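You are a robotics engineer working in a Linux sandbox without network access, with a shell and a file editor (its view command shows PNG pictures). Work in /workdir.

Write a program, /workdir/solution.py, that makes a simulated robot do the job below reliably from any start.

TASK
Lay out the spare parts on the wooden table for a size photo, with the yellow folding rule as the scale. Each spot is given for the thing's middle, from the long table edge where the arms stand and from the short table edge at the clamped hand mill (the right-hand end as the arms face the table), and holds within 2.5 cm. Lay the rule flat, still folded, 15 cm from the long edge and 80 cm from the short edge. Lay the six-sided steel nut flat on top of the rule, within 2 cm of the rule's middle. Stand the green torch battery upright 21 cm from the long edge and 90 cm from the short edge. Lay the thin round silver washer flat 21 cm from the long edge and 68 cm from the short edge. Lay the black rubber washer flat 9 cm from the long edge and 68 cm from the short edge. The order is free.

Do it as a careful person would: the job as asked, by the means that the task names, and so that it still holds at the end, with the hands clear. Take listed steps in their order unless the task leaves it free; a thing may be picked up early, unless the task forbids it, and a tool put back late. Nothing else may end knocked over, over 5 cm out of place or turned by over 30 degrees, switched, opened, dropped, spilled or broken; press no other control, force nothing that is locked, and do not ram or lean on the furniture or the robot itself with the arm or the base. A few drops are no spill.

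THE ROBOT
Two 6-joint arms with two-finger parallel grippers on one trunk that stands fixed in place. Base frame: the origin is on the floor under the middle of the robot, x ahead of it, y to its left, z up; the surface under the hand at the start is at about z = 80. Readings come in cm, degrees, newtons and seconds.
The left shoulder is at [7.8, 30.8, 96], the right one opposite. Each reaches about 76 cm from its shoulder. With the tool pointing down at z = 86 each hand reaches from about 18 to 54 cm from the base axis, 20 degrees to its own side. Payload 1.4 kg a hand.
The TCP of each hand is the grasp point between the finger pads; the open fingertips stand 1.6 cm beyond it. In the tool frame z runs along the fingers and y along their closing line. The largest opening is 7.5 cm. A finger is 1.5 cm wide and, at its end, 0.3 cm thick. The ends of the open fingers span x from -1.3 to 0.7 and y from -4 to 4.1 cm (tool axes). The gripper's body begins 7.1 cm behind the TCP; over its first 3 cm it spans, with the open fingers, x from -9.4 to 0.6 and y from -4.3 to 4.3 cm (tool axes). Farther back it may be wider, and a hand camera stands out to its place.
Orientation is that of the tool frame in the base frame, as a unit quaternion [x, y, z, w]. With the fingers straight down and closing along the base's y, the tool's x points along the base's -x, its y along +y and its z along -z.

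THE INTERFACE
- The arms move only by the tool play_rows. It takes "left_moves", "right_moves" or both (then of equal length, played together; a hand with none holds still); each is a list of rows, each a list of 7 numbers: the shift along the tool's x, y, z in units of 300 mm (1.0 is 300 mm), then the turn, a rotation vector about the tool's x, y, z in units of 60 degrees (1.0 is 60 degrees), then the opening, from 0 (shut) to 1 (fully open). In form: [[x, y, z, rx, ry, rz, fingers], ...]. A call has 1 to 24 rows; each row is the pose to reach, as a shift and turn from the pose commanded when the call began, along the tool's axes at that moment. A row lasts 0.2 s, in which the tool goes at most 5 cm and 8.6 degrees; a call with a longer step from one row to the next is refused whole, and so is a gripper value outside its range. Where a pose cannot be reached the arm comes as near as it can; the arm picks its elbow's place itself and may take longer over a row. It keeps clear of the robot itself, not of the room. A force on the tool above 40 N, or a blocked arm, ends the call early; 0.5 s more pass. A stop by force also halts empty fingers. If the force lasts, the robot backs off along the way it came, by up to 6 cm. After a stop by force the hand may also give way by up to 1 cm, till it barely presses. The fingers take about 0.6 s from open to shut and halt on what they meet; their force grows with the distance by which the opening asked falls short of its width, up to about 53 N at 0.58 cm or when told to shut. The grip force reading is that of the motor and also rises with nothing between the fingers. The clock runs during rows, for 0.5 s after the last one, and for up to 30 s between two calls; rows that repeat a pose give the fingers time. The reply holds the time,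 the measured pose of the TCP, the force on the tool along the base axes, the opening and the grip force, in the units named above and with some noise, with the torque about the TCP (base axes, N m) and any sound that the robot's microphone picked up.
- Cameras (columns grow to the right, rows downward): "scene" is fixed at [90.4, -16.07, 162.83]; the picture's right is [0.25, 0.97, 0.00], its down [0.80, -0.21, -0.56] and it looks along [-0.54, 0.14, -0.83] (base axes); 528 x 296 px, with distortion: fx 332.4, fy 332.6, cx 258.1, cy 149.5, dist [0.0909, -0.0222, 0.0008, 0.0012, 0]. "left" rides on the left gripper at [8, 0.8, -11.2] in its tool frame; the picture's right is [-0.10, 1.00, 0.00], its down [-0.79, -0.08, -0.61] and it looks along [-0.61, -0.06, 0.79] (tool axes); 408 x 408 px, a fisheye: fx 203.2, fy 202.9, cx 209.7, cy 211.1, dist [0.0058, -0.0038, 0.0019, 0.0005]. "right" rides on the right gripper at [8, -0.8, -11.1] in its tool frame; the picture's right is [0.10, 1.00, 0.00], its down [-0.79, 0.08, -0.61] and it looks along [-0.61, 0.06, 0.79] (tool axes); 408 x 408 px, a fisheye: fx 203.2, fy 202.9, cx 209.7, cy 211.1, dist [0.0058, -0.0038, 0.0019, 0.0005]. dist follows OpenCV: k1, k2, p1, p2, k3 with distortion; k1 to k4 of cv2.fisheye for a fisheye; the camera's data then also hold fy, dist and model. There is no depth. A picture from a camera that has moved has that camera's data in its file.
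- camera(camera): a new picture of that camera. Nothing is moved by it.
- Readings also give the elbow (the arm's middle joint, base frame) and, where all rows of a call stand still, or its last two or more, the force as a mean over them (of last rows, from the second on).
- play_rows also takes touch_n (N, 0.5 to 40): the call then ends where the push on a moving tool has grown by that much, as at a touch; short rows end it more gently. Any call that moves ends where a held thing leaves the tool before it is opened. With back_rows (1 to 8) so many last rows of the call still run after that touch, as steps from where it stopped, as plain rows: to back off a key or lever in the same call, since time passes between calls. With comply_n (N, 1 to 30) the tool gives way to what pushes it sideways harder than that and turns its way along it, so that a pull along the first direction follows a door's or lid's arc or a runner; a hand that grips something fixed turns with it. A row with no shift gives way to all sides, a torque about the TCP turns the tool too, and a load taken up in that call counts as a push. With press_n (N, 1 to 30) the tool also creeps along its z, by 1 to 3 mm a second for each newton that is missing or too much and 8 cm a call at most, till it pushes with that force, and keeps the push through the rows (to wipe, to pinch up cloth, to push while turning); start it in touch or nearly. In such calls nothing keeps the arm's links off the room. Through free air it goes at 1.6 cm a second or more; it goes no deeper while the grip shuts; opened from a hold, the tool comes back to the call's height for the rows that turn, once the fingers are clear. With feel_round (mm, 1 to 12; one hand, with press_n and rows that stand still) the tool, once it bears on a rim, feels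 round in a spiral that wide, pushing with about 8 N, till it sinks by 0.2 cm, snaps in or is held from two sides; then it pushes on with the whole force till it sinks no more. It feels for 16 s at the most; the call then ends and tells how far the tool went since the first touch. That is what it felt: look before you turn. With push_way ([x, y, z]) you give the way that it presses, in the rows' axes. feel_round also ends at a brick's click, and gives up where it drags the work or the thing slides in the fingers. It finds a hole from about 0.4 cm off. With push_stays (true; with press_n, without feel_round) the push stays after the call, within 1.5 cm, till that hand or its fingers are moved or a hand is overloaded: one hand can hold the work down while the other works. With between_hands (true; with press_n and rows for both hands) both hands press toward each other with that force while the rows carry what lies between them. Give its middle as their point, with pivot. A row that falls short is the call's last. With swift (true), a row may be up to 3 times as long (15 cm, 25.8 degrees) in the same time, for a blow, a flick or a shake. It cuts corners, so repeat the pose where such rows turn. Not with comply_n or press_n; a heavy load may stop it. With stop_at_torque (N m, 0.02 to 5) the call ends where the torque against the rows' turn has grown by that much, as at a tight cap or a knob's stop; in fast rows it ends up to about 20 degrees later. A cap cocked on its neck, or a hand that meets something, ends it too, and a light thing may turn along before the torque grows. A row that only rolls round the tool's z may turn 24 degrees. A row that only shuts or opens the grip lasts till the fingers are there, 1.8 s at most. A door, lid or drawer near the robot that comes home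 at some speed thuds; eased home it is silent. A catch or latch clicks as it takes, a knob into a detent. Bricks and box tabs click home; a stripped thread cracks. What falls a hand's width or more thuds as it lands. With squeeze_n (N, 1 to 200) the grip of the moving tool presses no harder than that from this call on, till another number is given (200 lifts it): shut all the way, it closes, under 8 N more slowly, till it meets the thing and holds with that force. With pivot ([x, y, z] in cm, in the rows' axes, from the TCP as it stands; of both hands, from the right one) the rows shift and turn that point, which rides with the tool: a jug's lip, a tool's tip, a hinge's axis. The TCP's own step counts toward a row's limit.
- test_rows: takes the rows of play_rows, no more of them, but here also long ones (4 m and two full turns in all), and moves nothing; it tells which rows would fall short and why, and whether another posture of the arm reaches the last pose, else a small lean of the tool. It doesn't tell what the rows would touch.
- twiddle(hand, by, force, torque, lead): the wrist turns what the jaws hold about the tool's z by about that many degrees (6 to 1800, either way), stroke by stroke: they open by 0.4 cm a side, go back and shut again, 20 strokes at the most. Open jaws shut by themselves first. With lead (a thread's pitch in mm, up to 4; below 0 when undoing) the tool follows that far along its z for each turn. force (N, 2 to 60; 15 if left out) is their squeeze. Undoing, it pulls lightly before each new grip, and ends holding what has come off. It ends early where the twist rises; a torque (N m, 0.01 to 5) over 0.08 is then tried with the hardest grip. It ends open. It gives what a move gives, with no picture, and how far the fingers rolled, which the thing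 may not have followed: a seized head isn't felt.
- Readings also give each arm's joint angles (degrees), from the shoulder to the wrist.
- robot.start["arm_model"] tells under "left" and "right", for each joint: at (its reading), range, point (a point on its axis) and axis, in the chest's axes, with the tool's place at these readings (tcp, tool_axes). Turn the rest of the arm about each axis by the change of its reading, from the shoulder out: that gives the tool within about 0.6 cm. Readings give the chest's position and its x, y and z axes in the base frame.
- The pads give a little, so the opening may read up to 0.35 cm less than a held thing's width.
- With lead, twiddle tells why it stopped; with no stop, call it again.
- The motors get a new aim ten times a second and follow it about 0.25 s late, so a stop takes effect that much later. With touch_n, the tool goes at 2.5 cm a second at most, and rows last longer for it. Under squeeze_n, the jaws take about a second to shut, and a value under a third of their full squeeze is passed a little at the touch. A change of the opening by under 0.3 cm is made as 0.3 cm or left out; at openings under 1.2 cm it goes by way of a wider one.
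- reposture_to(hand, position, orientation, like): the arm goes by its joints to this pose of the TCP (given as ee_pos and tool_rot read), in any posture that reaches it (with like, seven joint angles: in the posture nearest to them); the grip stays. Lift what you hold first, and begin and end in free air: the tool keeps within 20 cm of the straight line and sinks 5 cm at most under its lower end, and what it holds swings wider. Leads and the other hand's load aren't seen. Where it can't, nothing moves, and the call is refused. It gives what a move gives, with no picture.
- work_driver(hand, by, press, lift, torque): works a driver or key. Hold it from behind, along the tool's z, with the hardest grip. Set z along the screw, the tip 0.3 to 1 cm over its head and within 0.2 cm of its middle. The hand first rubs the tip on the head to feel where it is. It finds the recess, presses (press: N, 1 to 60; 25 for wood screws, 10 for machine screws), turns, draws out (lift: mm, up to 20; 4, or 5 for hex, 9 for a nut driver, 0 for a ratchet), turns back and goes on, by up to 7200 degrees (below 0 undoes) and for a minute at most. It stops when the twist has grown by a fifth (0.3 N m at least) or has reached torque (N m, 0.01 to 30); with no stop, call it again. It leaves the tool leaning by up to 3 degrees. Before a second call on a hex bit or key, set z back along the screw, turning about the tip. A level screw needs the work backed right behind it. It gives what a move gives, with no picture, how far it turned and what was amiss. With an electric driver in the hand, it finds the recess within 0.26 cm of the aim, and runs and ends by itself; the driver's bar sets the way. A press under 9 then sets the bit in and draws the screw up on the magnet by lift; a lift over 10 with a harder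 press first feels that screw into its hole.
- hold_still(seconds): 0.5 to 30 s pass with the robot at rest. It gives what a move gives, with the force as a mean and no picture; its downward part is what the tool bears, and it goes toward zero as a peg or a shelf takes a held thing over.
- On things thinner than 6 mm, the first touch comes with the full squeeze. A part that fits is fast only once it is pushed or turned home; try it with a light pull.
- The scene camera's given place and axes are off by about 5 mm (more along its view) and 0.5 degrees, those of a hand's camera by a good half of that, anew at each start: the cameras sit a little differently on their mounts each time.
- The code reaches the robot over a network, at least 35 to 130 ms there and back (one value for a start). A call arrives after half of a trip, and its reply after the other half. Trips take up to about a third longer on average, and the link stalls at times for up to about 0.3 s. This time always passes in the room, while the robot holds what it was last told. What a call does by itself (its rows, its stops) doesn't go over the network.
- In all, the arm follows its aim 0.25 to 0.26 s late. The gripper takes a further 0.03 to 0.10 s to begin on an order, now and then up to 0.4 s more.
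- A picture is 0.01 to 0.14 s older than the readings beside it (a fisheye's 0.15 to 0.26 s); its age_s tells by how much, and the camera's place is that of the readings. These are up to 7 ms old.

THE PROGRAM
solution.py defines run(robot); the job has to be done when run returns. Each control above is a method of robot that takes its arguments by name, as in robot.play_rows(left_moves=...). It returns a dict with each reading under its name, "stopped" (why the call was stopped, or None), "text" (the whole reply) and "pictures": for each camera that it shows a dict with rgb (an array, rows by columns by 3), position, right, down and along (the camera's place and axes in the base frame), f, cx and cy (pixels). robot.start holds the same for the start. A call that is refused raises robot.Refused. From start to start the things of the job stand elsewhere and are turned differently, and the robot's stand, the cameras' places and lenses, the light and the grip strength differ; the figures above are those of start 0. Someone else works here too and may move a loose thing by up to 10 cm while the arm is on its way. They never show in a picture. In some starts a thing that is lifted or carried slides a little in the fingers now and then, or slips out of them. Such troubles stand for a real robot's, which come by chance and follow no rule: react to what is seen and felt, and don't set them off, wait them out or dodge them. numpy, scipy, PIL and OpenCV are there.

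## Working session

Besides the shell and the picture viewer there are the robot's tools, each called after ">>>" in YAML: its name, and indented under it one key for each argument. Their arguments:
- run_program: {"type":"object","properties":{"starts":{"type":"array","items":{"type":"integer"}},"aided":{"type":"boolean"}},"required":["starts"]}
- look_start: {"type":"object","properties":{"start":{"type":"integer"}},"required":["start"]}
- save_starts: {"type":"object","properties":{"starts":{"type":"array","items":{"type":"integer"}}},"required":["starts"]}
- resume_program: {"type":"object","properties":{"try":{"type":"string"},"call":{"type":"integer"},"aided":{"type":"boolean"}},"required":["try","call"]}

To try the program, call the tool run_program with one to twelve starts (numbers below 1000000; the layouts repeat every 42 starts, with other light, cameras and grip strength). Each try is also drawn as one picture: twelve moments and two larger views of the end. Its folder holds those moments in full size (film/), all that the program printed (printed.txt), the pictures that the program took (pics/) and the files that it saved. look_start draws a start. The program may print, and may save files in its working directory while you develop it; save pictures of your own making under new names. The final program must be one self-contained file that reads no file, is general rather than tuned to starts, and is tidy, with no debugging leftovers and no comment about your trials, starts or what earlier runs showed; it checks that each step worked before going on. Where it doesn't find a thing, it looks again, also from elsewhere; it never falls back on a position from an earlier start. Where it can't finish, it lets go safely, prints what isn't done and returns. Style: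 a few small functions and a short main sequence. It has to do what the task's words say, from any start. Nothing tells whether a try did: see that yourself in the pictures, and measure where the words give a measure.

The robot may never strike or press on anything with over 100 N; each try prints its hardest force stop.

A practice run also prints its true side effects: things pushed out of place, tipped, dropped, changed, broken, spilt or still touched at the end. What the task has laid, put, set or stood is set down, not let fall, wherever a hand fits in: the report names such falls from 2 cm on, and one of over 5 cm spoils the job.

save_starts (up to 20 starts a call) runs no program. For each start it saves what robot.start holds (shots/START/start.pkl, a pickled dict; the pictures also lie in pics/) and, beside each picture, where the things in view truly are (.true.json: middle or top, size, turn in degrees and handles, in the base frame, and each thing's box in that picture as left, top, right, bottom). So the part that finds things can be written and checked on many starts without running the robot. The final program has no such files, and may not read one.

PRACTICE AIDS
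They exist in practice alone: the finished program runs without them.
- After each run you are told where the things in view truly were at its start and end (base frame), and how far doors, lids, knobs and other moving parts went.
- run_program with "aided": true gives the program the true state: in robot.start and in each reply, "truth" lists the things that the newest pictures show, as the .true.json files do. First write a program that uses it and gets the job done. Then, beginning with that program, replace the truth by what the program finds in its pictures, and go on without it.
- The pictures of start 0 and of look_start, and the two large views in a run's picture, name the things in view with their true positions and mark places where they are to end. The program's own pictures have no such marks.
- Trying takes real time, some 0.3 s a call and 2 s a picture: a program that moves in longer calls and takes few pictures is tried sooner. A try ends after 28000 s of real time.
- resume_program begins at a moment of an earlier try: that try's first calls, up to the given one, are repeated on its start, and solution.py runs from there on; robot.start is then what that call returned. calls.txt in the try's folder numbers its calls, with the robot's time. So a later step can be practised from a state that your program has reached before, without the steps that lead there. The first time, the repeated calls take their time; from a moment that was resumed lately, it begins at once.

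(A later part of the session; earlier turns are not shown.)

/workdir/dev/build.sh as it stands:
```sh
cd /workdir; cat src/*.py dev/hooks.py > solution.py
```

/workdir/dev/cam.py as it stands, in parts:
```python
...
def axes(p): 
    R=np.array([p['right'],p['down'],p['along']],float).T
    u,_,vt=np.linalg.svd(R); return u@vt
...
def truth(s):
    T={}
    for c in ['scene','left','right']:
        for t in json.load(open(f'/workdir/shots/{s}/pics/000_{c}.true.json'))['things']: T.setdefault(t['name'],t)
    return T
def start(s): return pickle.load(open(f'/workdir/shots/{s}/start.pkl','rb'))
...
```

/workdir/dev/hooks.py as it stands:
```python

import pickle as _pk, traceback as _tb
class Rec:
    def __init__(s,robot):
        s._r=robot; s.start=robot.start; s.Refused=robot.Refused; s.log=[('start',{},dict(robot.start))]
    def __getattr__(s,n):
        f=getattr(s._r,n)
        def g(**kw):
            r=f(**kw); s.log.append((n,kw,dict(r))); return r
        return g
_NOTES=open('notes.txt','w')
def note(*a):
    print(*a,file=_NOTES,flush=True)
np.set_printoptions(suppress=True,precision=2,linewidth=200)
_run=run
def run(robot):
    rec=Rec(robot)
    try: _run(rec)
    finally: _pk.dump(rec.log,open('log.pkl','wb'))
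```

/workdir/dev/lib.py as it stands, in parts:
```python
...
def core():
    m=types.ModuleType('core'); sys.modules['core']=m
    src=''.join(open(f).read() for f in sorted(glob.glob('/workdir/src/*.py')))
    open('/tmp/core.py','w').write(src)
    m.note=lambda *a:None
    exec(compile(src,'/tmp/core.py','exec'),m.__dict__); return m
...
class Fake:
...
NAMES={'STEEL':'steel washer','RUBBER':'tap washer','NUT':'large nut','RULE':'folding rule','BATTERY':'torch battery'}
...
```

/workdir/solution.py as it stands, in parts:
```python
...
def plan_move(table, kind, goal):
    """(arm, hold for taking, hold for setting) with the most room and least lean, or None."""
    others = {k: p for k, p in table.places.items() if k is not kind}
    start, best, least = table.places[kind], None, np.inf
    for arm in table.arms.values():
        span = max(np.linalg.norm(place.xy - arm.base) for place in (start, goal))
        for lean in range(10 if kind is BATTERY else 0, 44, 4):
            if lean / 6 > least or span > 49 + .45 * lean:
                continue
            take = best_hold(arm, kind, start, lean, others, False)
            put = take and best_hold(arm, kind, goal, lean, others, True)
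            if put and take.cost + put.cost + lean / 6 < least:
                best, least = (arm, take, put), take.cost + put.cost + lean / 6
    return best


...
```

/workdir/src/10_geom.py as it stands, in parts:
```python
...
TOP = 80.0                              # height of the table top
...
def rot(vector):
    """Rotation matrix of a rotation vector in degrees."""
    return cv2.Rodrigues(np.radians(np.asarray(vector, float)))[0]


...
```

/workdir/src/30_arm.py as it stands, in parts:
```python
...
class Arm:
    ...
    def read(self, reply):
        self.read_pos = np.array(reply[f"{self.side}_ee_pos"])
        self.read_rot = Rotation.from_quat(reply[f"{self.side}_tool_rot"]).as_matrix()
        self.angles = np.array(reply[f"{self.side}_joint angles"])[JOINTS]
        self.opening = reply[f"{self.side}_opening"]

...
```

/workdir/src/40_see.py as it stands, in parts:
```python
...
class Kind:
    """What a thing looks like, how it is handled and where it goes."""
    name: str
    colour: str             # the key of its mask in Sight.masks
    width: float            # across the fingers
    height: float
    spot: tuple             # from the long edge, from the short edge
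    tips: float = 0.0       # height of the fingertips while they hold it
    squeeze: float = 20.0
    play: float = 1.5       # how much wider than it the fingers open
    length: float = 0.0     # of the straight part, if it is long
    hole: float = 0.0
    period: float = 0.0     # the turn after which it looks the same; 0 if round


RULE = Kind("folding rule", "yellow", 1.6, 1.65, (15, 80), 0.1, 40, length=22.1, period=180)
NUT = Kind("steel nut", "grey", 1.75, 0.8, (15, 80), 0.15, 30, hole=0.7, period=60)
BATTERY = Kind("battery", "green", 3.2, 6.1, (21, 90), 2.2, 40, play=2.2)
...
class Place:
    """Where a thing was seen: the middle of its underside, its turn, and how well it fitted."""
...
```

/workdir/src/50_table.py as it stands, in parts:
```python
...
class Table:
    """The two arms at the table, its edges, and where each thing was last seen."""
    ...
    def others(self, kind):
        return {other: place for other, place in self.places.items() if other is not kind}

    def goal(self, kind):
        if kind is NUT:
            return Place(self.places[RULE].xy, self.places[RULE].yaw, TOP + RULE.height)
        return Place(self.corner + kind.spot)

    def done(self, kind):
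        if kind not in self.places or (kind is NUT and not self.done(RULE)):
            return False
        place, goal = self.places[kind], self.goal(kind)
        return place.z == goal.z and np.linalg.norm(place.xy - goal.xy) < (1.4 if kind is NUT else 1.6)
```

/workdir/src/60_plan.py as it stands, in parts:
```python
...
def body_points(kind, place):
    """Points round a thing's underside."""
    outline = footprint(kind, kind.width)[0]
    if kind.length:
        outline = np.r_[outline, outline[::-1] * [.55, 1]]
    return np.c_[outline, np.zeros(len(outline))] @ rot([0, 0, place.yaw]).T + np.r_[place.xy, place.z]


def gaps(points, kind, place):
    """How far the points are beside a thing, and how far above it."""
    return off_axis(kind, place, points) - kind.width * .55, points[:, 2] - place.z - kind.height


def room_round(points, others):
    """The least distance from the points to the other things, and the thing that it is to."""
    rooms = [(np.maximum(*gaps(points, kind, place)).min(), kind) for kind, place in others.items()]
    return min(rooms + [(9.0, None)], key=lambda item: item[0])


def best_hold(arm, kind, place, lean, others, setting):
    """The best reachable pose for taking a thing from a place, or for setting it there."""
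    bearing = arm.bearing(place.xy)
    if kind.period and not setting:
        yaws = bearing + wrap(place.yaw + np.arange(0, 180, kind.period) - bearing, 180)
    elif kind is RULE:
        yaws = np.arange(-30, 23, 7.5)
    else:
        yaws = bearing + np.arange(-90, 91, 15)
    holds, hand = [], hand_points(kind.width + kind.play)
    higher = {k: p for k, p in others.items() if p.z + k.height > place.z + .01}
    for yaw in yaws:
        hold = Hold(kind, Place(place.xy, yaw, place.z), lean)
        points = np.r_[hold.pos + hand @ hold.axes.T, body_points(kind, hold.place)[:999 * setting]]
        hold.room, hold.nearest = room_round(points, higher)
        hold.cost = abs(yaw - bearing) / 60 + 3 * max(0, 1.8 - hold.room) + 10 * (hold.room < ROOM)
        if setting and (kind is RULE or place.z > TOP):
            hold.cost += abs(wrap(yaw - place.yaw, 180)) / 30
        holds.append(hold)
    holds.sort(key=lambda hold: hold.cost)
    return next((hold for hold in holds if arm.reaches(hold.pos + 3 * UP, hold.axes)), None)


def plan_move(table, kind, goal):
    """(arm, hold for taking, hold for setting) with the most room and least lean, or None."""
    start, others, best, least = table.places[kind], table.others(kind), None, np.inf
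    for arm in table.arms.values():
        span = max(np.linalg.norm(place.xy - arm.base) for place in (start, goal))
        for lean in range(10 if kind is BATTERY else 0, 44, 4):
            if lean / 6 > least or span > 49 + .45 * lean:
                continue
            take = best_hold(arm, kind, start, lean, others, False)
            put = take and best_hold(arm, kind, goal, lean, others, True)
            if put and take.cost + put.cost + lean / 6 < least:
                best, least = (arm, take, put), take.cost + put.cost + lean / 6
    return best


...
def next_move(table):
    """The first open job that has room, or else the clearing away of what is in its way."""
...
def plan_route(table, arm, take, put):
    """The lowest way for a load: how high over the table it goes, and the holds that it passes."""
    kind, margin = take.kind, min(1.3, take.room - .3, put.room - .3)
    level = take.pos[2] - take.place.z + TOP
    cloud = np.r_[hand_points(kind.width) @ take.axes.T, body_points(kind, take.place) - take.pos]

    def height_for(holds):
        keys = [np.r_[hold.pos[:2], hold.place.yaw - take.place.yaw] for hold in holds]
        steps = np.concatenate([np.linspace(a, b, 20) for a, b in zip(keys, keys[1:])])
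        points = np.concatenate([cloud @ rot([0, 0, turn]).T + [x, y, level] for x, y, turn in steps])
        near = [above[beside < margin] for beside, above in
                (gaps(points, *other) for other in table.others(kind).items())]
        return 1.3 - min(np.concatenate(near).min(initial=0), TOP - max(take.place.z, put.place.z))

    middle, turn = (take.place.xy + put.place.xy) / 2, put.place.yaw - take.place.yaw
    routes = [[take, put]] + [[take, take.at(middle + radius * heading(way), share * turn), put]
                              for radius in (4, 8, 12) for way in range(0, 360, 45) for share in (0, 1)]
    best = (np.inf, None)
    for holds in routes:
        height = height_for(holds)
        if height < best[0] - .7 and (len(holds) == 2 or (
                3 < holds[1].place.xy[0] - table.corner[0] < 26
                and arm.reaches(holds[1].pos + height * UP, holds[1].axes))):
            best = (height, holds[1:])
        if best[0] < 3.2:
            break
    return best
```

```bash
cd /workdir/dev; cat > t_plan.py <<'E'
from lib import *; import cam, time
C=core()
for s in map(int,sys.argv[1:]):
    T=cam.truth(s); tb=C.Table(Fake(cam.start(s))); tb.corner=np.array(T['work table']['centre'][:2])-[42.5,80]; tb.calibration.edge_x=tb.corner[0]
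    for k,n in NAMES.items(): tb.places[getattr(C,k)]=C.Place(np.array(T[n]['centre'][:2]),T[n]['yaw']+(30 if k=='NUT' else 0))
    out=[]; t=time.time()
    for _ in range(9):
        m=C.next_move(tb)
        if not m: break
        arm,a,b=m; k=a.kind; h,r=C.plan_route(tb,arm,a,b)
        out.append(f"{k.name.split()[-1][:3] if k not in (C.STEEL,C.RUBBER) else k.name[:3]}{'' if np.allclose(b.place.xy,tb.goal(k).xy) else '*'}:{arm.side[0]}{a.lean} y{a.place.yaw:.0f}/{b.place.yaw:.0f} r{min(a.room,b.room):.1f} h{h:.1f}{'v'*(len(r)-1)}")
        tb.places[k]=b.place
    print(s,'|'.join(out),f'{time.time()-t:.0f}s',flush=True)
E
python t_plan.py $(seq 0 15) > /tmp/p1 & python t_plan.py $(seq 16 31) > /tmp/p2; wait; cat /tmp/p1 /tmp/p2
```

```text
0 rub:r0 y17/24 r6.7 h1.3|sil:r4 y-6/18 r8.4 h1.3|rul:l12 y-30/0 r6.1 h1.3|bat:l14 y-8/-27 r4.6 h1.3|nut:r28 y-3/5 r5.3 h3.0 1s
1 rub:r0 y-10/17 r6.2 h1.3|sil:r12 y-6/43 r1.9 h1.3|rul:l20 y-30/-8 r6.0 h1.3|bat:l18 y-1/-32 r5.3 h1.3|nut:r8 y49/-1 r2.2 h3.0 1s
2 sil:r16 y24/2 r2.0 h1.3|rub:r8 y23/22 r2.3 h1.3|rul:l20 y-30/-8 r5.5 h1.3|bat:l22 y-6/-25 r5.5 h1.3|nut:r24 y-10/2 r1.8 h3.0 3s
3 rub:r0 y17/28 r6.7 h1.3|sil:r20 y1/22 r2.9 h1.3|rul:l16 y-30/0 r7.4 h1.3|bat:l18 y13/-20 r4.9 h1.3|nut:r20 y-15/6 r4.7 h3.0 2s
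4 rub:r0 y11/31 r3.9 h1.3|sil:r8 y0/24 r5.7 h2.2|rul:l4 y-30/0 r5.3 h1.3|bat:l18 y-8/-22 r4.9 h1.3|nut:r12 y10/9 r4.0 h3.0 2s
5 rub:r0 y31/31 r8.7 h1.3|sil:r8 y7/24 r2.9 h1.3|rul:l4 y-30/0 r6.9 h1.3|bat:l10 y3/-22 r4.5 h1.3|nut:r24 y48/9 r2.6 h3.0 1s
6 rub:r0 y18/24 r2.3 h1.3|sil:r4 y26/18 r2.2 h1.3|rul:l12 y-30/0 r7.5 h1.3|bat:l14 y7/-27 r4.6 h1.3|nut:r12 y33/5 r2.3 h3.0 1s
7 sil:r8 y32/24 r2.7 h1.3|rub:r0 y40/31 r5.1 h1.3|rul:l4 y-30/0 r3.1 h1.3|bat:l10 y-4/-22 r4.5 h1.3|nut:r12 y-16/9 r4.0 h3.0 2s
8 rub:r0 y16/24 r3.5 h1.3|sil:r4 y-7/18 r4.2 h2.2|rul:l12 y-30/0 r7.5 h1.3|bat:l14 y2/-27 r4.6 h1.3|nut:r0 y27/-10 r2.7 h3.0 1s
9 rub:r0 y-64/28 r4.5 h1.3|sil:r20 y1/22 r6.1 h1.3|rul:l16 y-30/0 r7.4 h1.3|bat:l18 y8/-20 r4.9 h1.3|nut:r20 y-6/6 r4.7 h3.0 2s
10 rub:r0 y27/24 r9.0 h1.3|sil:r4 y16/18 r2.0 h2.1|rul:l12 y-30/0 r4.6 h1.3|bat:l14 y-8/-27 r4.6 h1.3|nut:r0 y28/-10 r5.2 h3.0 1s
11 rub:r0 y25/19 r3.5 h1.3|sil:r24 y11/15 r2.7 h1.3|rul:l28 y-30/-22 r3.9 h1.3|bat:l34 y-4/-23 r5.8 h1.3|nut:r24 y3/-1 r5.1 h3.0 2s
12 rub:r16 y12/19 r3.2 h1.3|sil:r24 y0/15 r3.8 h1.3|rul:l28 y-30/-22 r6.6 h1.3|bat:l34 y1/-23 r5.8 h1.3|nut:r28 y8/-16 r3.1 h3.0 2s
13 rub:r0 y-1/24 r4.4 h1.3|sil:r8 y9/18 r4.1 h1.3|rul:l12 y-30/0 r3.4 h1.3|bat:l14 y-13/-27 r4.6 h1.3|nut:r0 y-7/-10 r3.1 h3.0 1s
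14 rub:r16 y7/19 r2.0 h1.3|sil:r24 y-6/15 r6.0 h1.3|rul:l28 y-30/-22 r4.0 h1.3|bat:l34 y3/-23 r5.8 h1.3|nut:r24 y40/-1 r1.6 h3.0 3s
15 rub:r0 y4/17 r4.2 h1.3|sil:r0 y-8/13 r7.8 h1.3|rul:l20 y-30/-8 r7.5 h1.3|bat:l18 y-4/-32 r5.3 h1.3|nut:r28 y3/-1 r5.3 h3.0 1s
16 sil:r4 y-2/18 r4.9 h1.3|rul:l12 y-30/0 r7.5 h1.3|bat:l14 y-3/-27 r4.6 h1.3|nut:r0 y5/-10 r4.6 h3.0|rub:r0 y-2/24 r5.0 h1.3 1s
17 rub:r0 y3/24 r3.1 h1.3|sil:r4 y-9/18 r4.4 h1.3|rul:l12 y-30/0 r4.7 h1.3|bat:l14 y-8/-27 r4.6 h1.3|nut:r0 y-6/-10 r5.5 h3.0 1s
18 rub:r0 y18/37 r2.2 h1.3|sil:r12 y37/29 r3.7 h1.3|rul:l0 y-30/0 r3.0 h1.3|bat:l10 y3/-16 r4.7 h1.3|nut:r20 y-9/-2 r4.9 h3.0 1s
19 rub:r0 y16/22 r7.8 h1.3|sil:r16 y-5/17 r2.7 h1.3|rul:l20 y-30/-8 r7.5 h1.3|bat:l22 y4/-25 r5.5 h1.3|nut:r28 y40/2 r1.9 h3.0 2s
20 rub:r0 y-3/45 r1.8 h1.3|sil:r12 y2/11 r3.2 h1.3|rul:l28 y-30/-15 r7.9 h1.3|bat:l26 y-7/-29 r6.1 h1.3|nut:r8 y26/-18 r1.7 h3.0 2s
21 rub:r0 y32/24 r4.5 h1.3|rul:l12 y-30/0 r7.3 h1.3|bat:l14 y-8/-27 r4.6 h1.3|nut:r0 y44/-10 r5.5 h3.0|sil:r4 y-4/18 r5.4 h1.3 1s
22 sil:r8 y31/24 r4.6 h1.3|rub:r0 y13/31 r4.6 h1.3|rul:l0 y-30/15 r1.1 h1.3|bat:l10 y3/-22 r3.2 h1.3|nut:r20 y75/24 r0.9 h3.0 1s
23 rub:r0 y-6/24 r2.4 h1.3|sil:r4 y-6/18 r3.5 h1.3|rul:l12 y-30/0 r6.0 h1.3|bat:l22 y-13/-27 r5.0 h1.3|nut:r0 y6/-10 r5.5 h3.0 2s
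24 rub:r0 y36/24 r2.6 h1.3|sil:r4 y-20/18 r2.2 h2.2|rul:l12 y-30/0 r7.5 h1.3|bat:l22 y-11/-27 r5.0 h1.3|nut:r0 y14/-10 r1.8 h3.0 1s
25 rub:r0 y42/31 r4.6 h1.3|sil:r8 y22/24 r3.3 h1.3|rul:l4 y-30/0 r6.9 h1.3|bat:l10 y8/-22 r4.5 h1.3|nut:r12 y-12/9 r4.0 h3.0 1s
26 rul:l12 y-30/0 r2.0 h1.3|bat:l14 y-0/-27 r4.6 h1.3|nut:r16 y68/5 r0.9 h3.0|rub*:r4 y15/11 r5.5 h1.3|sil:r4 y22/18 r2.5 h1.3|rub:r4 y11/24 r2.3 h1.3 6s
27 rub:r0 y-24/21 r1.7 h1.7|sil:r16 y-1/17 r4.7 h1.3|rul:l20 y-30/-8 r7.1 h1.3|bat:l22 y-4/-25 r5.5 h1.3|nut:r24 y-1/2 r3.9 h3.0 2s
28 sil:r0 y15/13 r6.1 h1.3|rub:r0 y28/17 r5.1 h1.3|rul:l20 y-30/-8 r7.3 h1.3|bat:l18 y-10/-32 r5.3 h1.3|nut:r0 y-2/-1 r4.1 h3.0 2s
29 sil:r4 y118/18 r2.0 h2.2|rul:l12 y-30/0 r4.8 h1.3|bat:l14 y-10/-27 r4.6 h1.3|nut:r0 y28/-10 r4.2 h3.0|rub:r0 y-21/24 r3.9 h1.3 2s
30 rub:r0 y29/22 r9.0 h1.3|sil:r16 y-6/17 r3.5 h2.2|rul:l20 y-30/-8 r3.6 h1.3|bat:l22 y-10/-25 r5.5 h1.3|nut:r16 y-13/2 r4.6 h3.0 2s
31 rub:r0 y30/54 r1.4 h1.3|sil:r4 y66/33 r1.5 h1.8|rul:l12 y-30/0 r3.1 h7.4|bat:l14 y-17/-27 r4.6 h1.3|nut:r12 y12/5 r1.9 h3.0 1s
```

```bash
cd /workdir; python - <<'E'
p='src/60_plan.py'; s=open(p).read()
s=s.replace('''def room_round(points, others):
    """The least distance from the points to the other things, and the thing that it is to."""
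    rooms = [(np.maximum(*gaps(points, kind, place)).min(), kind) for kind, place in others.items()]
''','''def room_round(points, others, waiting=()):
    """The least room between points and other things, and the thing that leaves it.
    Things that are still waiting to be taken need a finger's room more."""
    rooms = [(np.maximum(*gaps(points, kind, place)).min() - 1.2 * (kind in waiting), kind)
             for kind, place in others.items()]
''')
s=s.replace('''def best_hold(arm, kind, place, lean, others, setting):''','''def best_hold(table, arm, kind, place, lean, setting):''')
s=s.replace('''    higher = {k: p for k, p in others.items() if p.z + k.height > place.z + .01}
''','''    higher = {k: p for k, p in table.others(kind).items() if p.z + k.height > place.z + .01}
    waiting = [other for other in higher if not table.done(other)]
''')
s=s.replace('''        points = np.r_[hold.pos + hand @ hold.axes.T, body_points(kind, hold.place)[:999 * setting]]
        hold.room, hold.nearest = room_round(points, higher)
''','''        rooms = [room_round(hold.pos + hand @ hold.axes.T, higher)]
        if setting:
            rooms.append(room_round(body_points(kind, hold.place), higher, waiting))
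        hold.room, hold.nearest = min(rooms, key=lambda item: item[0])
''')
s=s.replace("start, others, best, least = table.places[kind], table.others(kind), None, np.inf","start, best, least = table.places[kind], None, np.inf")
s=s.replace("best_hold(arm, kind, start, lean, others, False)","best_hold(table, arm, kind, start, lean, False)").replace("best_hold(arm, kind, goal, lean, others, True)","best_hold(table, arm, kind, goal, lean, True)")
s=s.replace("    kind, margin = take.kind, min(1.3, take.room - .3, put.room - .3)\n    level = take.pos[2] - take.place.z + TOP\n","    kind, level = take.kind, take.pos[2] - take.place.z + TOP\n")
old=s[s.index("        steps = np.concatenate([np.linspace(a, b, 20)"):s.index("    middle, turn =")]
new='''        steps = np.concatenate([np.linspace(a, b, 20) for a, b in zip(keys, keys[1:])])
        points = np.concatenate([cloud @ rot([0, 0, turn]).T + [x, y, level] for x, y, turn in steps])
        height = max(take.place.z, put.place.z) - TOP
        for other in table.others(kind).items():
            beside, above = (gap.reshape(len(steps), -1) for gap in gaps(points, *other))
            at_ends = beside[[0, -1]][above[[0, -1]] < 0].min(initial=9)
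            height = max(height, -above[beside < np.clip(at_ends - .1, .1, 1.3)].min(initial=0))
        return height + 1.3

'''
s=s.replace(old,new)
open(p,'w').write(s)
E
cd dev; python t_plan.py 2 4 10 14 16 19 20 > /tmp/p1 & python t_plan.py 21 22 24 26 27 29 31 > /tmp/p2; wait; cat /tmp/p1 /tmp/p2
```

```text
2 sil:r16 y24/17 r1.0 h1.3|rub:r8 y23/22 r2.3 h1.3|rul:l20 y-30/-8 r5.5 h1.3|bat:l22 y-6/-25 r5.5 h1.3|nut:r24 y-10/2 r1.8 h3.0 2s
4 rub:r0 y11/31 r3.9 h1.3|sil:r8 y0/24 r5.7 h2.2|rul:l4 y-30/0 r5.3 h1.3|bat:l18 y-8/-22 r4.9 h1.3|nut:r12 y10/9 r4.0 h3.0 1s
10 rub:r0 y27/24 r9.0 h1.3|sil:r4 y16/18 r2.0 h2.1|rul:l12 y-30/0 r4.6 h1.3|bat:l14 y-8/-27 r4.6 h1.3|nut:r0 y28/-10 r5.2 h3.0 1s
14 rub:r16 y7/19 r2.0 h1.3|sil:r24 y-6/15 r6.0 h1.3|rul:l28 y-30/-22 r4.0 h1.3|bat:l34 y3/-23 r5.8 h1.3|nut:r24 y40/-1 r1.6 h3.0 2s
16 sil:r4 y-2/18 r4.9 h1.3|rul:l12 y-30/0 r7.5 h1.3|bat:l14 y-3/-27 r4.6 h1.3|nut:r0 y5/-10 r4.6 h3.0|rub:r0 y-2/24 r5.0 h1.3 1s
19 rub:r0 y16/22 r7.8 h1.3|sil:r16 y-5/17 r2.6 h1.3|rul:l20 y-30/-8 r7.5 h1.3|bat:l22 y4/-25 r5.5 h1.3|nut:r28 y40/2 r1.9 h3.0 1s
20 rub:r0 y-3/45 r1.8 h1.3|sil:r12 y2/11 r3.2 h1.3|rul:l28 y-30/-15 r7.9 h1.3|bat:l26 y-7/-29 r6.1 h1.3|nut:r8 y26/-18 r1.7 h3.0 1s
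21 rub:r0 y32/24 r4.5 h1.3|rul:l12 y-30/0 r7.3 h1.3|bat:l14 y-8/-27 r4.6 h1.3|nut:r0 y44/-10 r5.5 h3.0|sil:r4 y-4/18 r5.4 h1.3 1s
22 sil:r8 y31/24 r4.6 h1.3|rub:r0 y13/31 r4.6 h1.3|rul:l0 y-30/15 r0.9 h1.3|bat:l10 y3/-22 r3.2 h1.3|nut:r20 y75/24 r0.9 h3.0 2s
24 rub:r0 y36/24 r2.6 h1.3|sil:r4 y-20/18 r2.2 h2.2|rul:l12 y-30/0 r7.5 h1.3|bat:l22 y-11/-27 r5.0 h1.3|nut:r0 y14/-10 r1.8 h3.0 1s
26 rul:l12 y-30/8 r1.9 h1.3|bat:l14 y-0/-27 r4.2 h1.3|nut:r16 y68/5 r1.4 h3.0|rub*:r4 y15/11 r5.5 h1.3|sil:r4 y22/18 r2.5 h1.3|rub:r4 y11/24 r2.3 h1.3 5s
27 rub:r0 y-24/21 r1.7 h1.7|sil:r16 y-1/17 r4.7 h1.3|rul:l20 y-30/-8 r7.1 h1.3|bat:l22 y-4/-25 r5.5 h1.3|nut:r24 y-1/2 r3.9 h3.0 2s
29 sil:r4 y118/18 r2.0 h2.2|rul:l12 y-30/0 r4.8 h1.3|bat:l14 y-10/-27 r4.6 h1.3|nut:r0 y28/-10 r4.2 h3.0|rub:r0 y-21/24 r3.9 h1.3 2s
31 sil:r0 y21/-27 r2.4 h1.3|rub:r0 y30/24 r5.1 h1.3|rul:l12 y-30/0 r3.1 h1.3|bat:l14 y-17/-27 r4.6 h1.3|nut:r12 y12/5 r1.9 h3.0 2s
```

```bash
cd /workdir; python - <<'E'
p='src/40_see.py'; s=open(p).read()
s=s.replace("# the turn after which it looks the same; 0 if round","# the turn from one even grip to the next; 0 if it is round").replace("hole=0.7, period=60","hole=0.7, period=30")
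open(p,'w').write(s)
E
sh dev/build.sh
```

```text
(no output)
```

>>> run_program:
  starts: [16,22,1,3,5,7,9,11]
  aided: true

```text
start 16: the program ran to its end; ended at 182 s after 131 calls; force stops 0; side effects: none; picture: runs/009_start16/film.png
truly, at the start (base frame, cm): folding rule middle [45.0, 13.0, 80.1], turned 150.0 degrees; work table middle [72.5, -3.0, 40.0], turned 90.0 degrees; large nut middle [40.9, -16.5, 80.4], turned 35.0 degrees; torch battery middle [47.8, 27.8, 83.0], turned -129.0 degrees; steel washer middle [36.9, -31.1, 80.1], turned 96.0 degrees; tap washer middle [46.5, -31.4, 80.2], turned 172.0 degrees; striped table cloth middle [50.9, 64.8, 80.1], its own corners [[66.3, 56.7, 80.1], [66.1, 57.5, 80.3], [36.3, 57.2, 80.2], [36.2, 57.4, 80.1]], 54% lying open; last rule leg middle [45.0, 13.0, 81.5], turned to 0.0 degrees (shut 0.0, open 180.0); fourth rule leg middle [45.0, 13.0, 81.2], turned to 0.0 degrees (shut 0.0, open 180.0); third rule leg middle [45.0, 13.0, 80.8], turned to -0.0 degrees (shut 0.0, open 180.0); second rule leg middle [45.0, 13.0, 80.5], turned to -0.0 degrees (shut 0.0, open 180.0); yellow dishcloth middle [63.3, 33.9, 81.9], its own corners [[59.0, 23.9, 80.1], [66.6, 33.8, 80.1], [62.3, 43.8, 80.1], [68.2, 32.0, 83.5]], 37% lying open; flat bread roll middle [68.9, -9.3, 82.3]
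truly, at the end (base frame, cm): folding rule middle [45.4, -2.2, 80.1], turned 180.0 degrees; work table middle [72.5, -3.0, 40.0], turned 90.0 degrees; large nut middle [45.2, -2.2, 82.1], turned 19.0 degrees; torch battery middle [50.8, 8.1, 83.0], turned -152.0 degrees; steel washer middle [51.2, -15.1, 80.1], turned 87.0 degrees; tap washer middle [39.5, -14.9, 80.2], turned -161.0 degrees; yellow dishcloth middle [63.3, 33.9, 81.9], its own corners [[59.0, 23.9, 80.1], [66.6, 33.8, 80.1], [62.3, 43.8, 80.1], [68.2, 32.0, 83.5]], 37% lying open; last rule leg middle [45.4, -2.2, 81.5], turned to 0.1 degrees (shut 0.0, open 180.0); fourth rule leg middle [45.4, -2.2, 81.2], turned to 0.0 degrees (shut 0.0, open 180.0); third rule leg middle [45.4, -2.2, 80.8], turned to 0.1 degrees (shut 0.0, open 180.0); second rule leg middle [45.4, -2.2, 80.5], turned to 0.0 degrees (shut 0.0, open 180.0); water jug middle [45.7, -70.9, 88.5], turned -70.0 degrees; striped table cloth middle [50.9, 64.8, 80.1], its own corners [[66.3, 56.7, 80.1], [66.1, 57.5, 80.3], [36.3, 57.2, 80.2], [36.2, 57.4, 80.1]], 54% lying open; half lime middle [67.0, -33.0, 80.9], turned 90.0 degrees; spoon middle [65.0, -50.0, 80.3], turned -170.0 degrees; half lime middle [67.0, -38.0, 80.9], turned 90.0 degrees
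truly, parts that move: last rule leg turns from 0 (shut) to 180 (open) degrees: 0 at the start, 0 to 0.1 on the way, 0.1 at the end; fourth rule leg turns from 0 (shut) to 180 (open) degrees: 0 at the start, 0 to 0 on the way, 0 at the end; third rule leg turns from 0 (shut) to 180 (open) degrees: -0 at the start, -0 to 0.1 on the way, 0.1 at the end; second rule leg turns from 0 (shut) to 180 (open) degrees: -0 at the start, -0 to -0 on the way, 0 at the end
All five things are in place.

start 22: the program ran to its end; ended at 192 s after 140 calls; force stops 0; side effects: none; picture: runs/009_start22/film.png
truly, at the start (base frame, cm): folding rule middle [45.0, 18.0, 80.1], turned 150.0 degrees; work table middle [72.5, 2.0, 40.0], turned 90.0 degrees; large nut middle [46.5, -1.6, 80.4], turned -135.0 degrees; torch battery middle [47.6, 32.2, 83.0], turned -115.0 degrees; steel washer middle [36.6, -11.6, 80.1], turned 26.0 degrees; tap washer middle [47.7, -20.2, 80.2], turned -178.0 degrees; last rule leg middle [45.0, 18.0, 81.5], turned to 0.0 degrees (shut 0.0, open 180.0); fourth rule leg middle [45.0, 18.0, 81.2], turned to 0.0 degrees (shut 0.0, open 180.0); third rule leg middle [45.0, 18.0, 80.8], turned to -0.0 degrees (shut 0.0, open 180.0); second rule leg middle [45.0, 18.0, 80.5], turned to -0.0 degrees (shut 0.0, open 180.0); teaspoon middle [65.0, 17.0, 80.3], turned 170.0 degrees
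truly, at the end (base frame, cm): folding rule middle [45.7, 2.0, 80.1], turned -165.0 degrees; work table middle [72.5, 2.0, 40.0], turned 90.0 degrees; large nut middle [45.6, 2.2, 82.1], turned 144.0 degrees; torch battery middle [50.9, 12.1, 83.0], turned -140.0 degrees; steel washer middle [51.0, -9.8, 80.1], turned 25.0 degrees; tap washer middle [39.5, -9.9, 80.2], turned -146.0 degrees; water jug middle [45.7, -66.0, 88.5], turned -70.0 degrees; yellow dishcloth middle [63.3, 38.9, 81.9], its own corners [[59.0, 28.9, 80.1], [66.6, 38.8, 80.1], [62.3, 48.8, 80.1], [68.2, 37.0, 83.5]], 37% lying open; last rule leg middle [45.7, 2.1, 81.5], turned to 0.2 degrees (shut 0.0, open 180.0); fourth rule leg middle [45.7, 2.1, 81.2], turned to 0.0 degrees (shut 0.0, open 180.0); third rule leg middle [45.7, 2.1, 80.8], turned to 0.3 degrees (shut 0.0, open 180.0); second rule leg middle [45.7, 2.0, 80.5], turned to 0.0 degrees (shut 0.0, open 180.0); spoon middle [65.0, -45.0, 80.3], turned -170.0 degrees; half lime middle [67.0, -33.0, 80.9], turned 90.0 degrees; half lime middle [67.0, -28.0, 80.9], turned 90.0 degrees; teaspoon middle [65.0, 17.0, 80.3], turned 170.0 degrees
truly, parts that move: last rule leg turns from 0 (shut) to 180 (open) degrees: 0 at the start, 0 to 0.2 on the way, 0.2 at the end; fourth rule leg turns from 0 (shut) to 180 (open) degrees: 0 at the start, 0 to 0.1 on the way, 0 at the end; third rule leg turns from 0 (shut) to 180 (open) degrees: -0 at the start, -0 to 0.3 on the way, 0.3 at the end; second rule leg turns from 0 (shut) to 180 (open) degrees: -0 at the start, -0 to 0.1 on the way, 0 at the end
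All five things are in place.

start 1: the program ran to its end; ended at 190 s after 138 calls; force stops 0; side effects: none; picture: runs/009_start1/film.png
truly, at the start (base frame, cm): folding rule middle [45.0, 8.0, 80.1], turned 150.0 degrees; work table middle [72.5, -8.0, 40.0], turned 90.0 degrees; large nut middle [53.7, -16.7, 80.4], turned -41.0 degrees; torch battery middle [52.5, 29.4, 83.0], turned 42.0 degrees; steel washer middle [57.0, -35.1, 80.1], turned 51.0 degrees; tap washer middle [43.6, -36.8, 80.2], turned 108.0 degrees; striped table cloth middle [50.9, 59.8, 80.1], its own corners [[66.3, 51.7, 80.1], [66.1, 52.5, 80.3], [36.3, 52.2, 80.2], [36.2, 52.4, 80.1]], 54% lying open; last rule leg middle [45.0, 8.0, 81.5], turned to 0.0 degrees (shut 0.0, open 180.0); fourth rule leg middle [45.0, 8.0, 81.2], turned to 0.0 degrees (shut 0.0, open 180.0); yellow dishcloth middle [63.3, 28.9, 81.9], its own corners [[59.0, 18.9, 80.1], [66.6, 28.8, 80.1], [62.3, 38.8, 80.1], [68.2, 27.0, 83.5]], 37% lying open; third rule leg middle [45.0, 8.0, 80.8], turned to -0.0 degrees (shut 0.0, open 180.0); second rule leg middle [45.0, 8.0, 80.5], turned to -0.0 degrees (shut 0.0, open 180.0); half lime middle [67.0, -38.0, 80.9], turned 90.0 degrees; flat bread roll middle [68.9, -14.3, 82.3]
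truly, at the end (base frame, cm): folding rule middle [45.5, -8.1, 80.1], turned 180.0 degrees; work table middle [72.5, -8.0, 40.0], turned 90.0 degrees; large nut middle [45.4, -8.1, 82.1], turned -33.0 degrees; torch battery middle [50.8, 2.5, 83.0], turned -5.0 degrees; steel washer middle [51.8, -19.9, 80.1], turned 82.0 degrees; tap washer middle [39.4, -20.0, 80.2], turned 132.0 degrees; last rule leg middle [45.5, -8.1, 81.5], turned to 0.2 degrees (shut 0.0, open 180.0); fourth rule leg middle [45.5, -8.1, 81.2], turned to 0.0 degrees (shut 0.0, open 180.0); third rule leg middle [45.5, -8.1, 80.8], turned to 0.2 degrees (shut 0.0, open 180.0); second rule leg middle [45.5, -8.1, 80.5], turned to -0.0 degrees (shut 0.0, open 180.0); striped table cloth middle [50.9, 59.8, 80.1], its own corners [[66.3, 51.7, 80.1], [66.1, 52.5, 80.3], [36.3, 52.2, 80.2], [36.2, 52.4, 80.1]], 54% lying open; yellow dishcloth middle [63.3, 28.9, 81.9], its own corners [[59.0, 18.9, 80.1], [66.6, 28.8, 80.1], [62.3, 38.8, 80.1], [68.2, 27.0, 83.5]], 37% lying open; half lime middle [67.0, -38.0, 80.9], turned 90.0 degrees; half lime middle [67.0, -43.0, 80.9], turned 90.0 degrees
truly, parts that move: last rule leg turns from 0 (shut) to 180 (open) degrees: 0 at the start, 0 to 0.2 on the way, 0.2 at the end; fourth rule leg turns from 0 (shut) to 180 (open) degrees: 0 at the start, 0 to 0 on the way, 0 at the end; third rule leg turns from 0 (shut) to 180 (open) degrees: -0 at the start, -0 to 0.2 on the way, 0.2 at the end; second rule leg turns from 0 (shut) to 180 (open) degrees: -0 at the start, -0 to -0 on the way, -0 at the end
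All five things are in place.

start 3: the program ran to its end; ended at 240 s after 179 calls; force stops 0; side effects: none; picture: runs/009_start3/film.png
truly, at the start (base frame, cm): folding rule middle [50.0, 18.0, 80.1], turned 150.0 degrees; work table middle [77.5, 2.0, 40.0], turned 90.0 degrees; large nut middle [54.2, -26.0, 80.4], turned 15.0 degrees; torch battery middle [42.1, 38.5, 83.0], turned -163.0 degrees; steel washer middle [48.4, -29.6, 80.1], turned -55.0 degrees; tap washer middle [39.8, -19.8, 80.2], turned 80.0 degrees; last rule leg middle [50.0, 18.0, 81.5], turned to 0.0 degrees (shut 0.0, open 180.0); fourth rule leg middle [50.0, 18.0, 81.2], turned to 0.0 degrees (shut 0.0, open 180.0); third rule leg middle [50.0, 18.0, 80.8], turned to -0.0 degrees (shut 0.0, open 180.0); second rule leg middle [50.0, 18.0, 80.5], turned to -0.0 degrees (shut 0.0, open 180.0); striped table cloth middle [55.9, 69.8, 80.1], its own corners [[71.3, 61.7, 80.1], [71.1, 62.5, 80.3], [41.3, 62.2, 80.2], [41.2, 62.4, 80.1]], 54% lying open
truly, at the end (base frame, cm): folding rule middle [50.3, 2.2, 80.1], turned 173.0 degrees; work table middle [77.5, 2.0, 40.0], turned 90.0 degrees; large nut middle [50.8, 1.8, 82.1], turned 11.0 degrees; torch battery middle [55.6, 12.3, 83.0], turned 162.0 degrees; steel washer middle [56.4, -9.9, 80.1], turned -51.0 degrees; tap washer middle [44.3, -10.0, 80.2], turned 95.0 degrees; water jug middle [50.7, -65.9, 88.5], turned -70.0 degrees; third rule leg middle [50.3, 2.0, 80.8], turned to 0.3 degrees (shut 0.0, open 180.0); second rule leg middle [50.3, 1.9, 80.5], turned to 1.3 degrees (shut 0.0, open 180.0); last rule leg middle [50.3, 1.2, 81.5], turned to 0.1 degrees (shut 0.0, open 180.0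); fourth rule leg middle [50.3, 1.2, 81.2], turned to 4.5 degrees (shut 0.0, open 180.0); yellow dishcloth middle [68.3, 38.9, 81.9], its own corners [[64.0, 28.9, 80.1], [71.6, 38.8, 80.1], [67.3, 48.8, 80.1], [73.2, 37.0, 83.5]], 37% lying open
truly, parts that move: last rule leg turns from 0 (shut) to 180 (open) degrees: 0 at the start, 0 to 0.5 on the way, 0.1 at the end; fourth rule leg turns from 0 (shut) to 180 (open) degrees: 0 at the start, 0 to 4.5 on the way, 4.5 at the end; third rule leg turns from 0 (shut) to 180 (open) degrees: -0 at the start, -0 to 0.3 on the way, 0.3 at the end; second rule leg turns from 0 (shut) to 180 (open) degrees: -0 at the start, -0 to 1.5 on the way, 1.3 at the end
All five things are in place.

start 5: the program ran to its end; ended at 200 s after 140 calls; force stops 0; side effects: none; picture: runs/009_start5/film.png
truly, at the start (base frame, cm): folding rule middle [45.0, 18.0, 80.1], turned 150.0 degrees; work table middle [72.5, 2.0, 40.0], turned 90.0 degrees; large nut middle [57.8, -9.5, 80.4], turned 18.0 degrees; torch battery middle [52.3, 32.6, 83.0], turned 145.0 degrees; steel washer middle [33.8, -26.4, 80.1], turned 95.0 degrees; tap washer middle [36.5, -11.4, 80.2], turned -9.0 degrees; last rule leg middle [45.0, 18.0, 81.5], turned to 0.0 degrees (shut 0.0, open 180.0); fourth rule leg middle [45.0, 18.0, 81.2], turned to 0.0 degrees (shut 0.0, open 180.0); third rule leg middle [45.0, 18.0, 80.8], turned to -0.0 degrees (shut 0.0, open 180.0); second rule leg middle [45.0, 18.0, 80.5], turned to -0.0 degrees (shut 0.0, open 180.0); striped table cloth middle [50.9, 69.8, 80.1], its own corners [[66.3, 61.7, 80.1], [66.1, 62.5, 80.3], [36.3, 62.2, 80.2], [36.2, 62.4, 80.1]], 54% lying open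; yellow dishcloth middle [63.3, 38.9, 81.9], its own corners [[59.0, 28.9, 80.1], [66.6, 38.8, 80.1], [62.3, 48.8, 80.1], [68.2, 37.0, 83.5]], 37% lying open; flat bread roll middle [68.9, -4.3, 82.3]; half lime middle [67.0, -28.0, 80.9], turned 90.0 degrees
truly, at the end (base frame, cm): folding rule middle [45.6, 1.9, 80.1], turned 180.0 degrees; work table middle [72.5, 2.0, 40.0], turned 90.0 degrees; large nut middle [46.3, 2.3, 82.1], turned -24.0 degrees; torch battery middle [51.0, 12.2, 83.0], turned 120.0 degrees; steel washer middle [51.6, -9.7, 80.1], turned 96.0 degrees; tap washer middle [39.8, -9.4, 80.2], turned -16.0 degrees; water jug middle [45.7, -65.9, 88.5], turned -70.0 degrees; yellow dishcloth middle [63.3, 38.9, 81.9], its own corners [[59.0, 28.9, 80.1], [66.6, 38.8, 80.1], [62.3, 48.8, 80.1], [68.2, 37.0, 83.5]], 37% lying open; last rule leg middle [45.6, 1.9, 81.5], turned to 0.0 degrees (shut 0.0, open 180.0); fourth rule leg middle [45.6, 1.9, 81.2], turned to -0.0 degrees (shut 0.0, open 180.0); third rule leg middle [45.6, 1.9, 80.8], turned to 0.0 degrees (shut 0.0, open 180.0); second rule leg middle [45.6, 1.9, 80.5], turned to 0.0 degrees (shut 0.0, open 180.0); spoon middle [65.0, -45.0, 80.3], turned -170.0 degrees; half lime middle [67.0, -33.0, 80.9], turned 90.0 degrees; half lime middle [67.0, -28.0, 80.9], turned 90.0 degrees; teaspoon middle [65.0, 17.0, 80.3], turned 170.0 degrees
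truly, parts that move: last rule leg turns from 0 (shut) to 180 (open) degrees: 0 at the start, 0 to 0.1 on the way, 0 at the end; fourth rule leg turns from 0 (shut) to 180 (open) degrees: 0 at the start, 0 to 0 on the way, -0 at the end; third rule leg turns from 0 (shut) to 180 (open) degrees: -0 at the start, -0 to 0.1 on the way, 0 at the end; second rule leg turns from 0 (shut) to 180 (open) degrees: -0 at the start, -0 to -0 on the way, 0 at the end
All five things are in place.

start 7: the program ran to its end; ended at 224 s after 174 calls; force stops 0; side effects: none; picture: runs/009_start7/film.png
truly, at the start (base frame, cm): folding rule middle [45.0, 18.0, 80.1], turned 150.0 degrees; work table middle [72.5, 2.0, 40.0], turned 90.0 degrees; large nut middle [50.9, -22.0, 80.4], turned -106.0 degrees; torch battery middle [44.3, 27.2, 83.0], turned 172.0 degrees; steel washer middle [37.8, -10.3, 80.1], turned 43.0 degrees; tap washer middle [31.6, -8.3, 80.2], turned 72.0 degrees; last rule leg middle [45.0, 18.0, 81.5], turned to 0.0 degrees (shut 0.0, open 180.0); fourth rule leg middle [45.0, 18.0, 81.2], turned to 0.0 degrees (shut 0.0, open 180.0); third rule leg middle [45.0, 18.0, 80.8], turned to -0.0 degrees (shut 0.0, open 180.0); second rule leg middle [45.0, 18.0, 80.5], turned to -0.0 degrees (shut 0.0, open 180.0); striped table cloth middle [50.9, 69.8, 80.1], its own corners [[66.4, 61.7, 80.1], [66.1, 62.5, 80.3], [36.3, 62.2, 80.2], [36.2, 62.4, 80.1]], 54% lying open; yellow dishcloth middle [63.3, 38.9, 81.9], its own corners [[59.0, 28.9, 80.1], [66.6, 38.8, 80.1], [62.3, 48.8, 80.1], [68.2, 37.0, 83.5]], 37% lying open; flat bread roll middle [68.9, -4.3, 82.3]; half lime middle [67.0, -28.0, 80.9], turned 90.0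 degrees; bread plate middle [69.0, -4.0, 80.9], turned 90.0 degrees
truly, at the end (base frame, cm): folding rule middle [45.4, 2.0, 80.1], turned -172.0 degrees; work table middle [72.5, 2.0, 40.0], turned 90.0 degrees; large nut middle [45.2, 2.1, 82.1], turned -111.0 degrees; torch battery middle [50.9, 12.0, 83.0], turned 155.0 degrees; steel washer middle [51.1, -9.8, 80.1], turned 24.0 degrees; tap washer middle [39.2, -10.0, 80.2], turned 67.0 degrees; water jug middle [45.7, -66.0, 88.5], turned -70.0 degrees; yellow dishcloth middle [63.3, 38.9, 81.9], its own corners [[59.0, 28.9, 80.1], [66.6, 38.8, 80.1], [62.3, 48.8, 80.1], [68.2, 37.0, 83.5]], 37% lying open; last rule leg middle [45.4, 2.0, 81.5], turned to 0.0 degrees (shut 0.0, open 180.0); fourth rule leg middle [45.4, 2.0, 81.2], turned to 0.0 degrees (shut 0.0, open 180.0); third rule leg middle [45.4, 2.0, 80.8], turned to 0.0 degrees (shut 0.0, open 180.0); second rule leg middle [45.4, 2.0, 80.5], turned to 0.0 degrees (shut 0.0, open 180.0); spoon middle [65.0, -45.0, 80.3], turned -170.0 degrees; half lime middle [67.0, -33.0, 80.9], turned 90.0 degrees; half lime middle [67.0, -28.0, 80.9], turned 90.0 degrees; teaspoon middle [65.0, 17.0, 80.3], turned 170.0 degrees
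truly, parts that move: last rule leg turns from 0 (shut) to 180 (open) degrees: 0 at the start, 0 to 0 on the way, 0 at the end; fourth rule leg turns from 0 (shut) to 180 (open) degrees: 0 at the start, 0 to 0 on the way, 0 at the end; third rule leg turns from 0 (shut) to 180 (open) degrees: -0 at the start, -0 to -0 on the way, 0 at the end; second rule leg turns from 0 (shut) to 180 (open) degrees: -0 at the start, -0 to -0 on the way, 0 at the end
All five things are in place.

start 9: the program ran to its end; ended at 209 s after 141 calls; force stops 0; side effects: none; picture: runs/009_start9/film.png
truly, at the start (base frame, cm): folding rule middle [50.0, 18.0, 80.1], turned 150.0 degrees; work table middle [77.5, 2.0, 40.0], turned 90.0 degrees; large nut middle [44.4, -19.1, 80.4], turned -96.0 degrees; torch battery middle [44.3, 35.5, 83.0], turned 47.0 degrees; steel washer middle [42.0, -29.6, 80.1], turned 2.0 degrees; tap washer middle [54.0, -20.6, 80.2], turned 12.0 degrees; last rule leg middle [50.0, 18.0, 81.5], turned to 0.0 degrees (shut 0.0, open 180.0); fourth rule leg middle [50.0, 18.0, 81.2], turned to 0.0 degrees (shut 0.0, open 180.0); third rule leg middle [50.0, 18.0, 80.8], turned to -0.0 degrees (shut 0.0, open 180.0); second rule leg middle [50.0, 18.0, 80.5], turned to -0.0 degrees (shut 0.0, open 180.0); striped table cloth middle [55.9, 69.8, 80.1], its own corners [[71.4, 61.7, 80.1], [71.1, 62.5, 80.3], [41.3, 62.2, 80.2], [41.2, 62.4, 80.1]], 54% lying open
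truly, at the end (base frame, cm): folding rule middle [50.6, 1.8, 80.1], turned 180.0 degrees; work table middle [77.5, 2.0, 40.0], turned 90.0 degrees; large nut middle [50.6, 2.7, 82.1], turned -95.0 degrees; torch battery middle [56.0, 12.1, 83.0], turned 18.0 degrees; steel washer middle [56.4, -10.0, 80.1], turned 21.0 degrees; tap washer middle [44.4, -10.0, 80.2], turned 102.0 degrees; water jug middle [50.7, -66.0, 88.5], turned -70.0 degrees; last rule leg middle [50.6, 2.7, 81.5], turned to 3.5 degrees (shut 0.0, open 180.0); fourth rule leg middle [50.6, 2.1, 81.2], turned to 0.2 degrees (shut 0.0, open 180.0); third rule leg middle [50.6, 2.1, 80.8], turned to 1.5 degrees (shut 0.0, open 180.0); second rule leg middle [50.6, 1.8, 80.5], turned to 0.1 degrees (shut 0.0, open 180.0); yellow dishcloth middle [68.3, 38.9, 81.9], its own corners [[64.0, 28.9, 80.1], [71.6, 38.8, 80.1], [67.3, 48.8, 80.1], [73.2, 37.0, 83.5]], 37% lying open
truly, parts that move: last rule leg turns from 0 (shut) to 180 (open) degrees: 0 at the start, 0 to 3.5 on the way, 3.5 at the end; fourth rule leg turns from 0 (shut) to 180 (open) degrees: 0 at the start, 0 to 0.2 on the way, 0.2 at the end; third rule leg turns from 0 (shut) to 180 (open) degrees: -0 at the start, -0 to 1.5 on the way, 1.5 at the end; second rule leg turns from 0 (shut) to 180 (open) degrees: -0 at the start, -0 to 0.1 on the way, 0.1 at the end
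All five things are in place.

start 11: the program ran to its end; ended at 194 s after 142 calls; force stops 0; side effects: folding rule doesn't lie flat; picture: runs/009_start11/film.png
truly, at the start (base frame, cm): folding rule middle [55.0, 13.0, 80.1], turned 150.0 degrees; work table middle [82.5, -3.0, 40.0], turned 90.0 degrees; large nut middle [55.4, -27.8, 80.4], turned 33.0 degrees; torch battery middle [47.0, 27.4, 83.0], turned 176.0 degrees; steel washer middle [55.2, -20.8, 80.1], turned 123.0 degrees; tap washer middle [45.5, -11.3, 80.2], turned 120.0 degrees; striped table cloth middle [60.9, 64.8, 80.1], its own corners [[76.3, 56.7, 80.1], [76.1, 57.5, 80.3], [46.3, 57.2, 80.2], [46.2, 57.4, 80.1]], 54% lying open
truly, at the end (base frame, cm): folding rule middle [54.8, -1.2, 80.2], turned 172.0 degrees; work table middle [82.5, -3.0, 40.0], turned 90.0 degrees; large nut middle [55.8, -2.6, 82.0], turned 50.0 degrees; torch battery middle [60.8, 8.2, 83.0], turned 152.0 degrees; steel washer middle [61.6, -15.0, 80.1], turned 125.0 degrees; tap washer middle [49.2, -14.9, 80.2], turned 115.0 degrees; last rule leg middle [54.7, -3.1, 81.4], turned to 0.0 degrees (shut 0.0, open 180.0); fourth rule leg middle [54.7, -3.1, 81.0], turned to 2.7 degrees (shut 0.0, open 180.0)
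truly, parts that move: last rule leg turns from 0 (shut) to 180 (open) degrees: 0 at the start, 0 to 0.1 on the way, 0 at the end; fourth rule leg turns from 0 (shut) to 180 (open) degrees: 0 at the start, 0 to 2.9 on the way, 2.7 at the end; third rule leg turns from 0 (shut) to 180 (open) degrees: -0 at the start, -0 to 0.3 on the way, 0.2 at the end; second rule leg turns from 0 (shut) to 180 (open) degrees: -0 at the start, -0 to 7.5 on the way, 7.5 at the end
All five things are in place.
```

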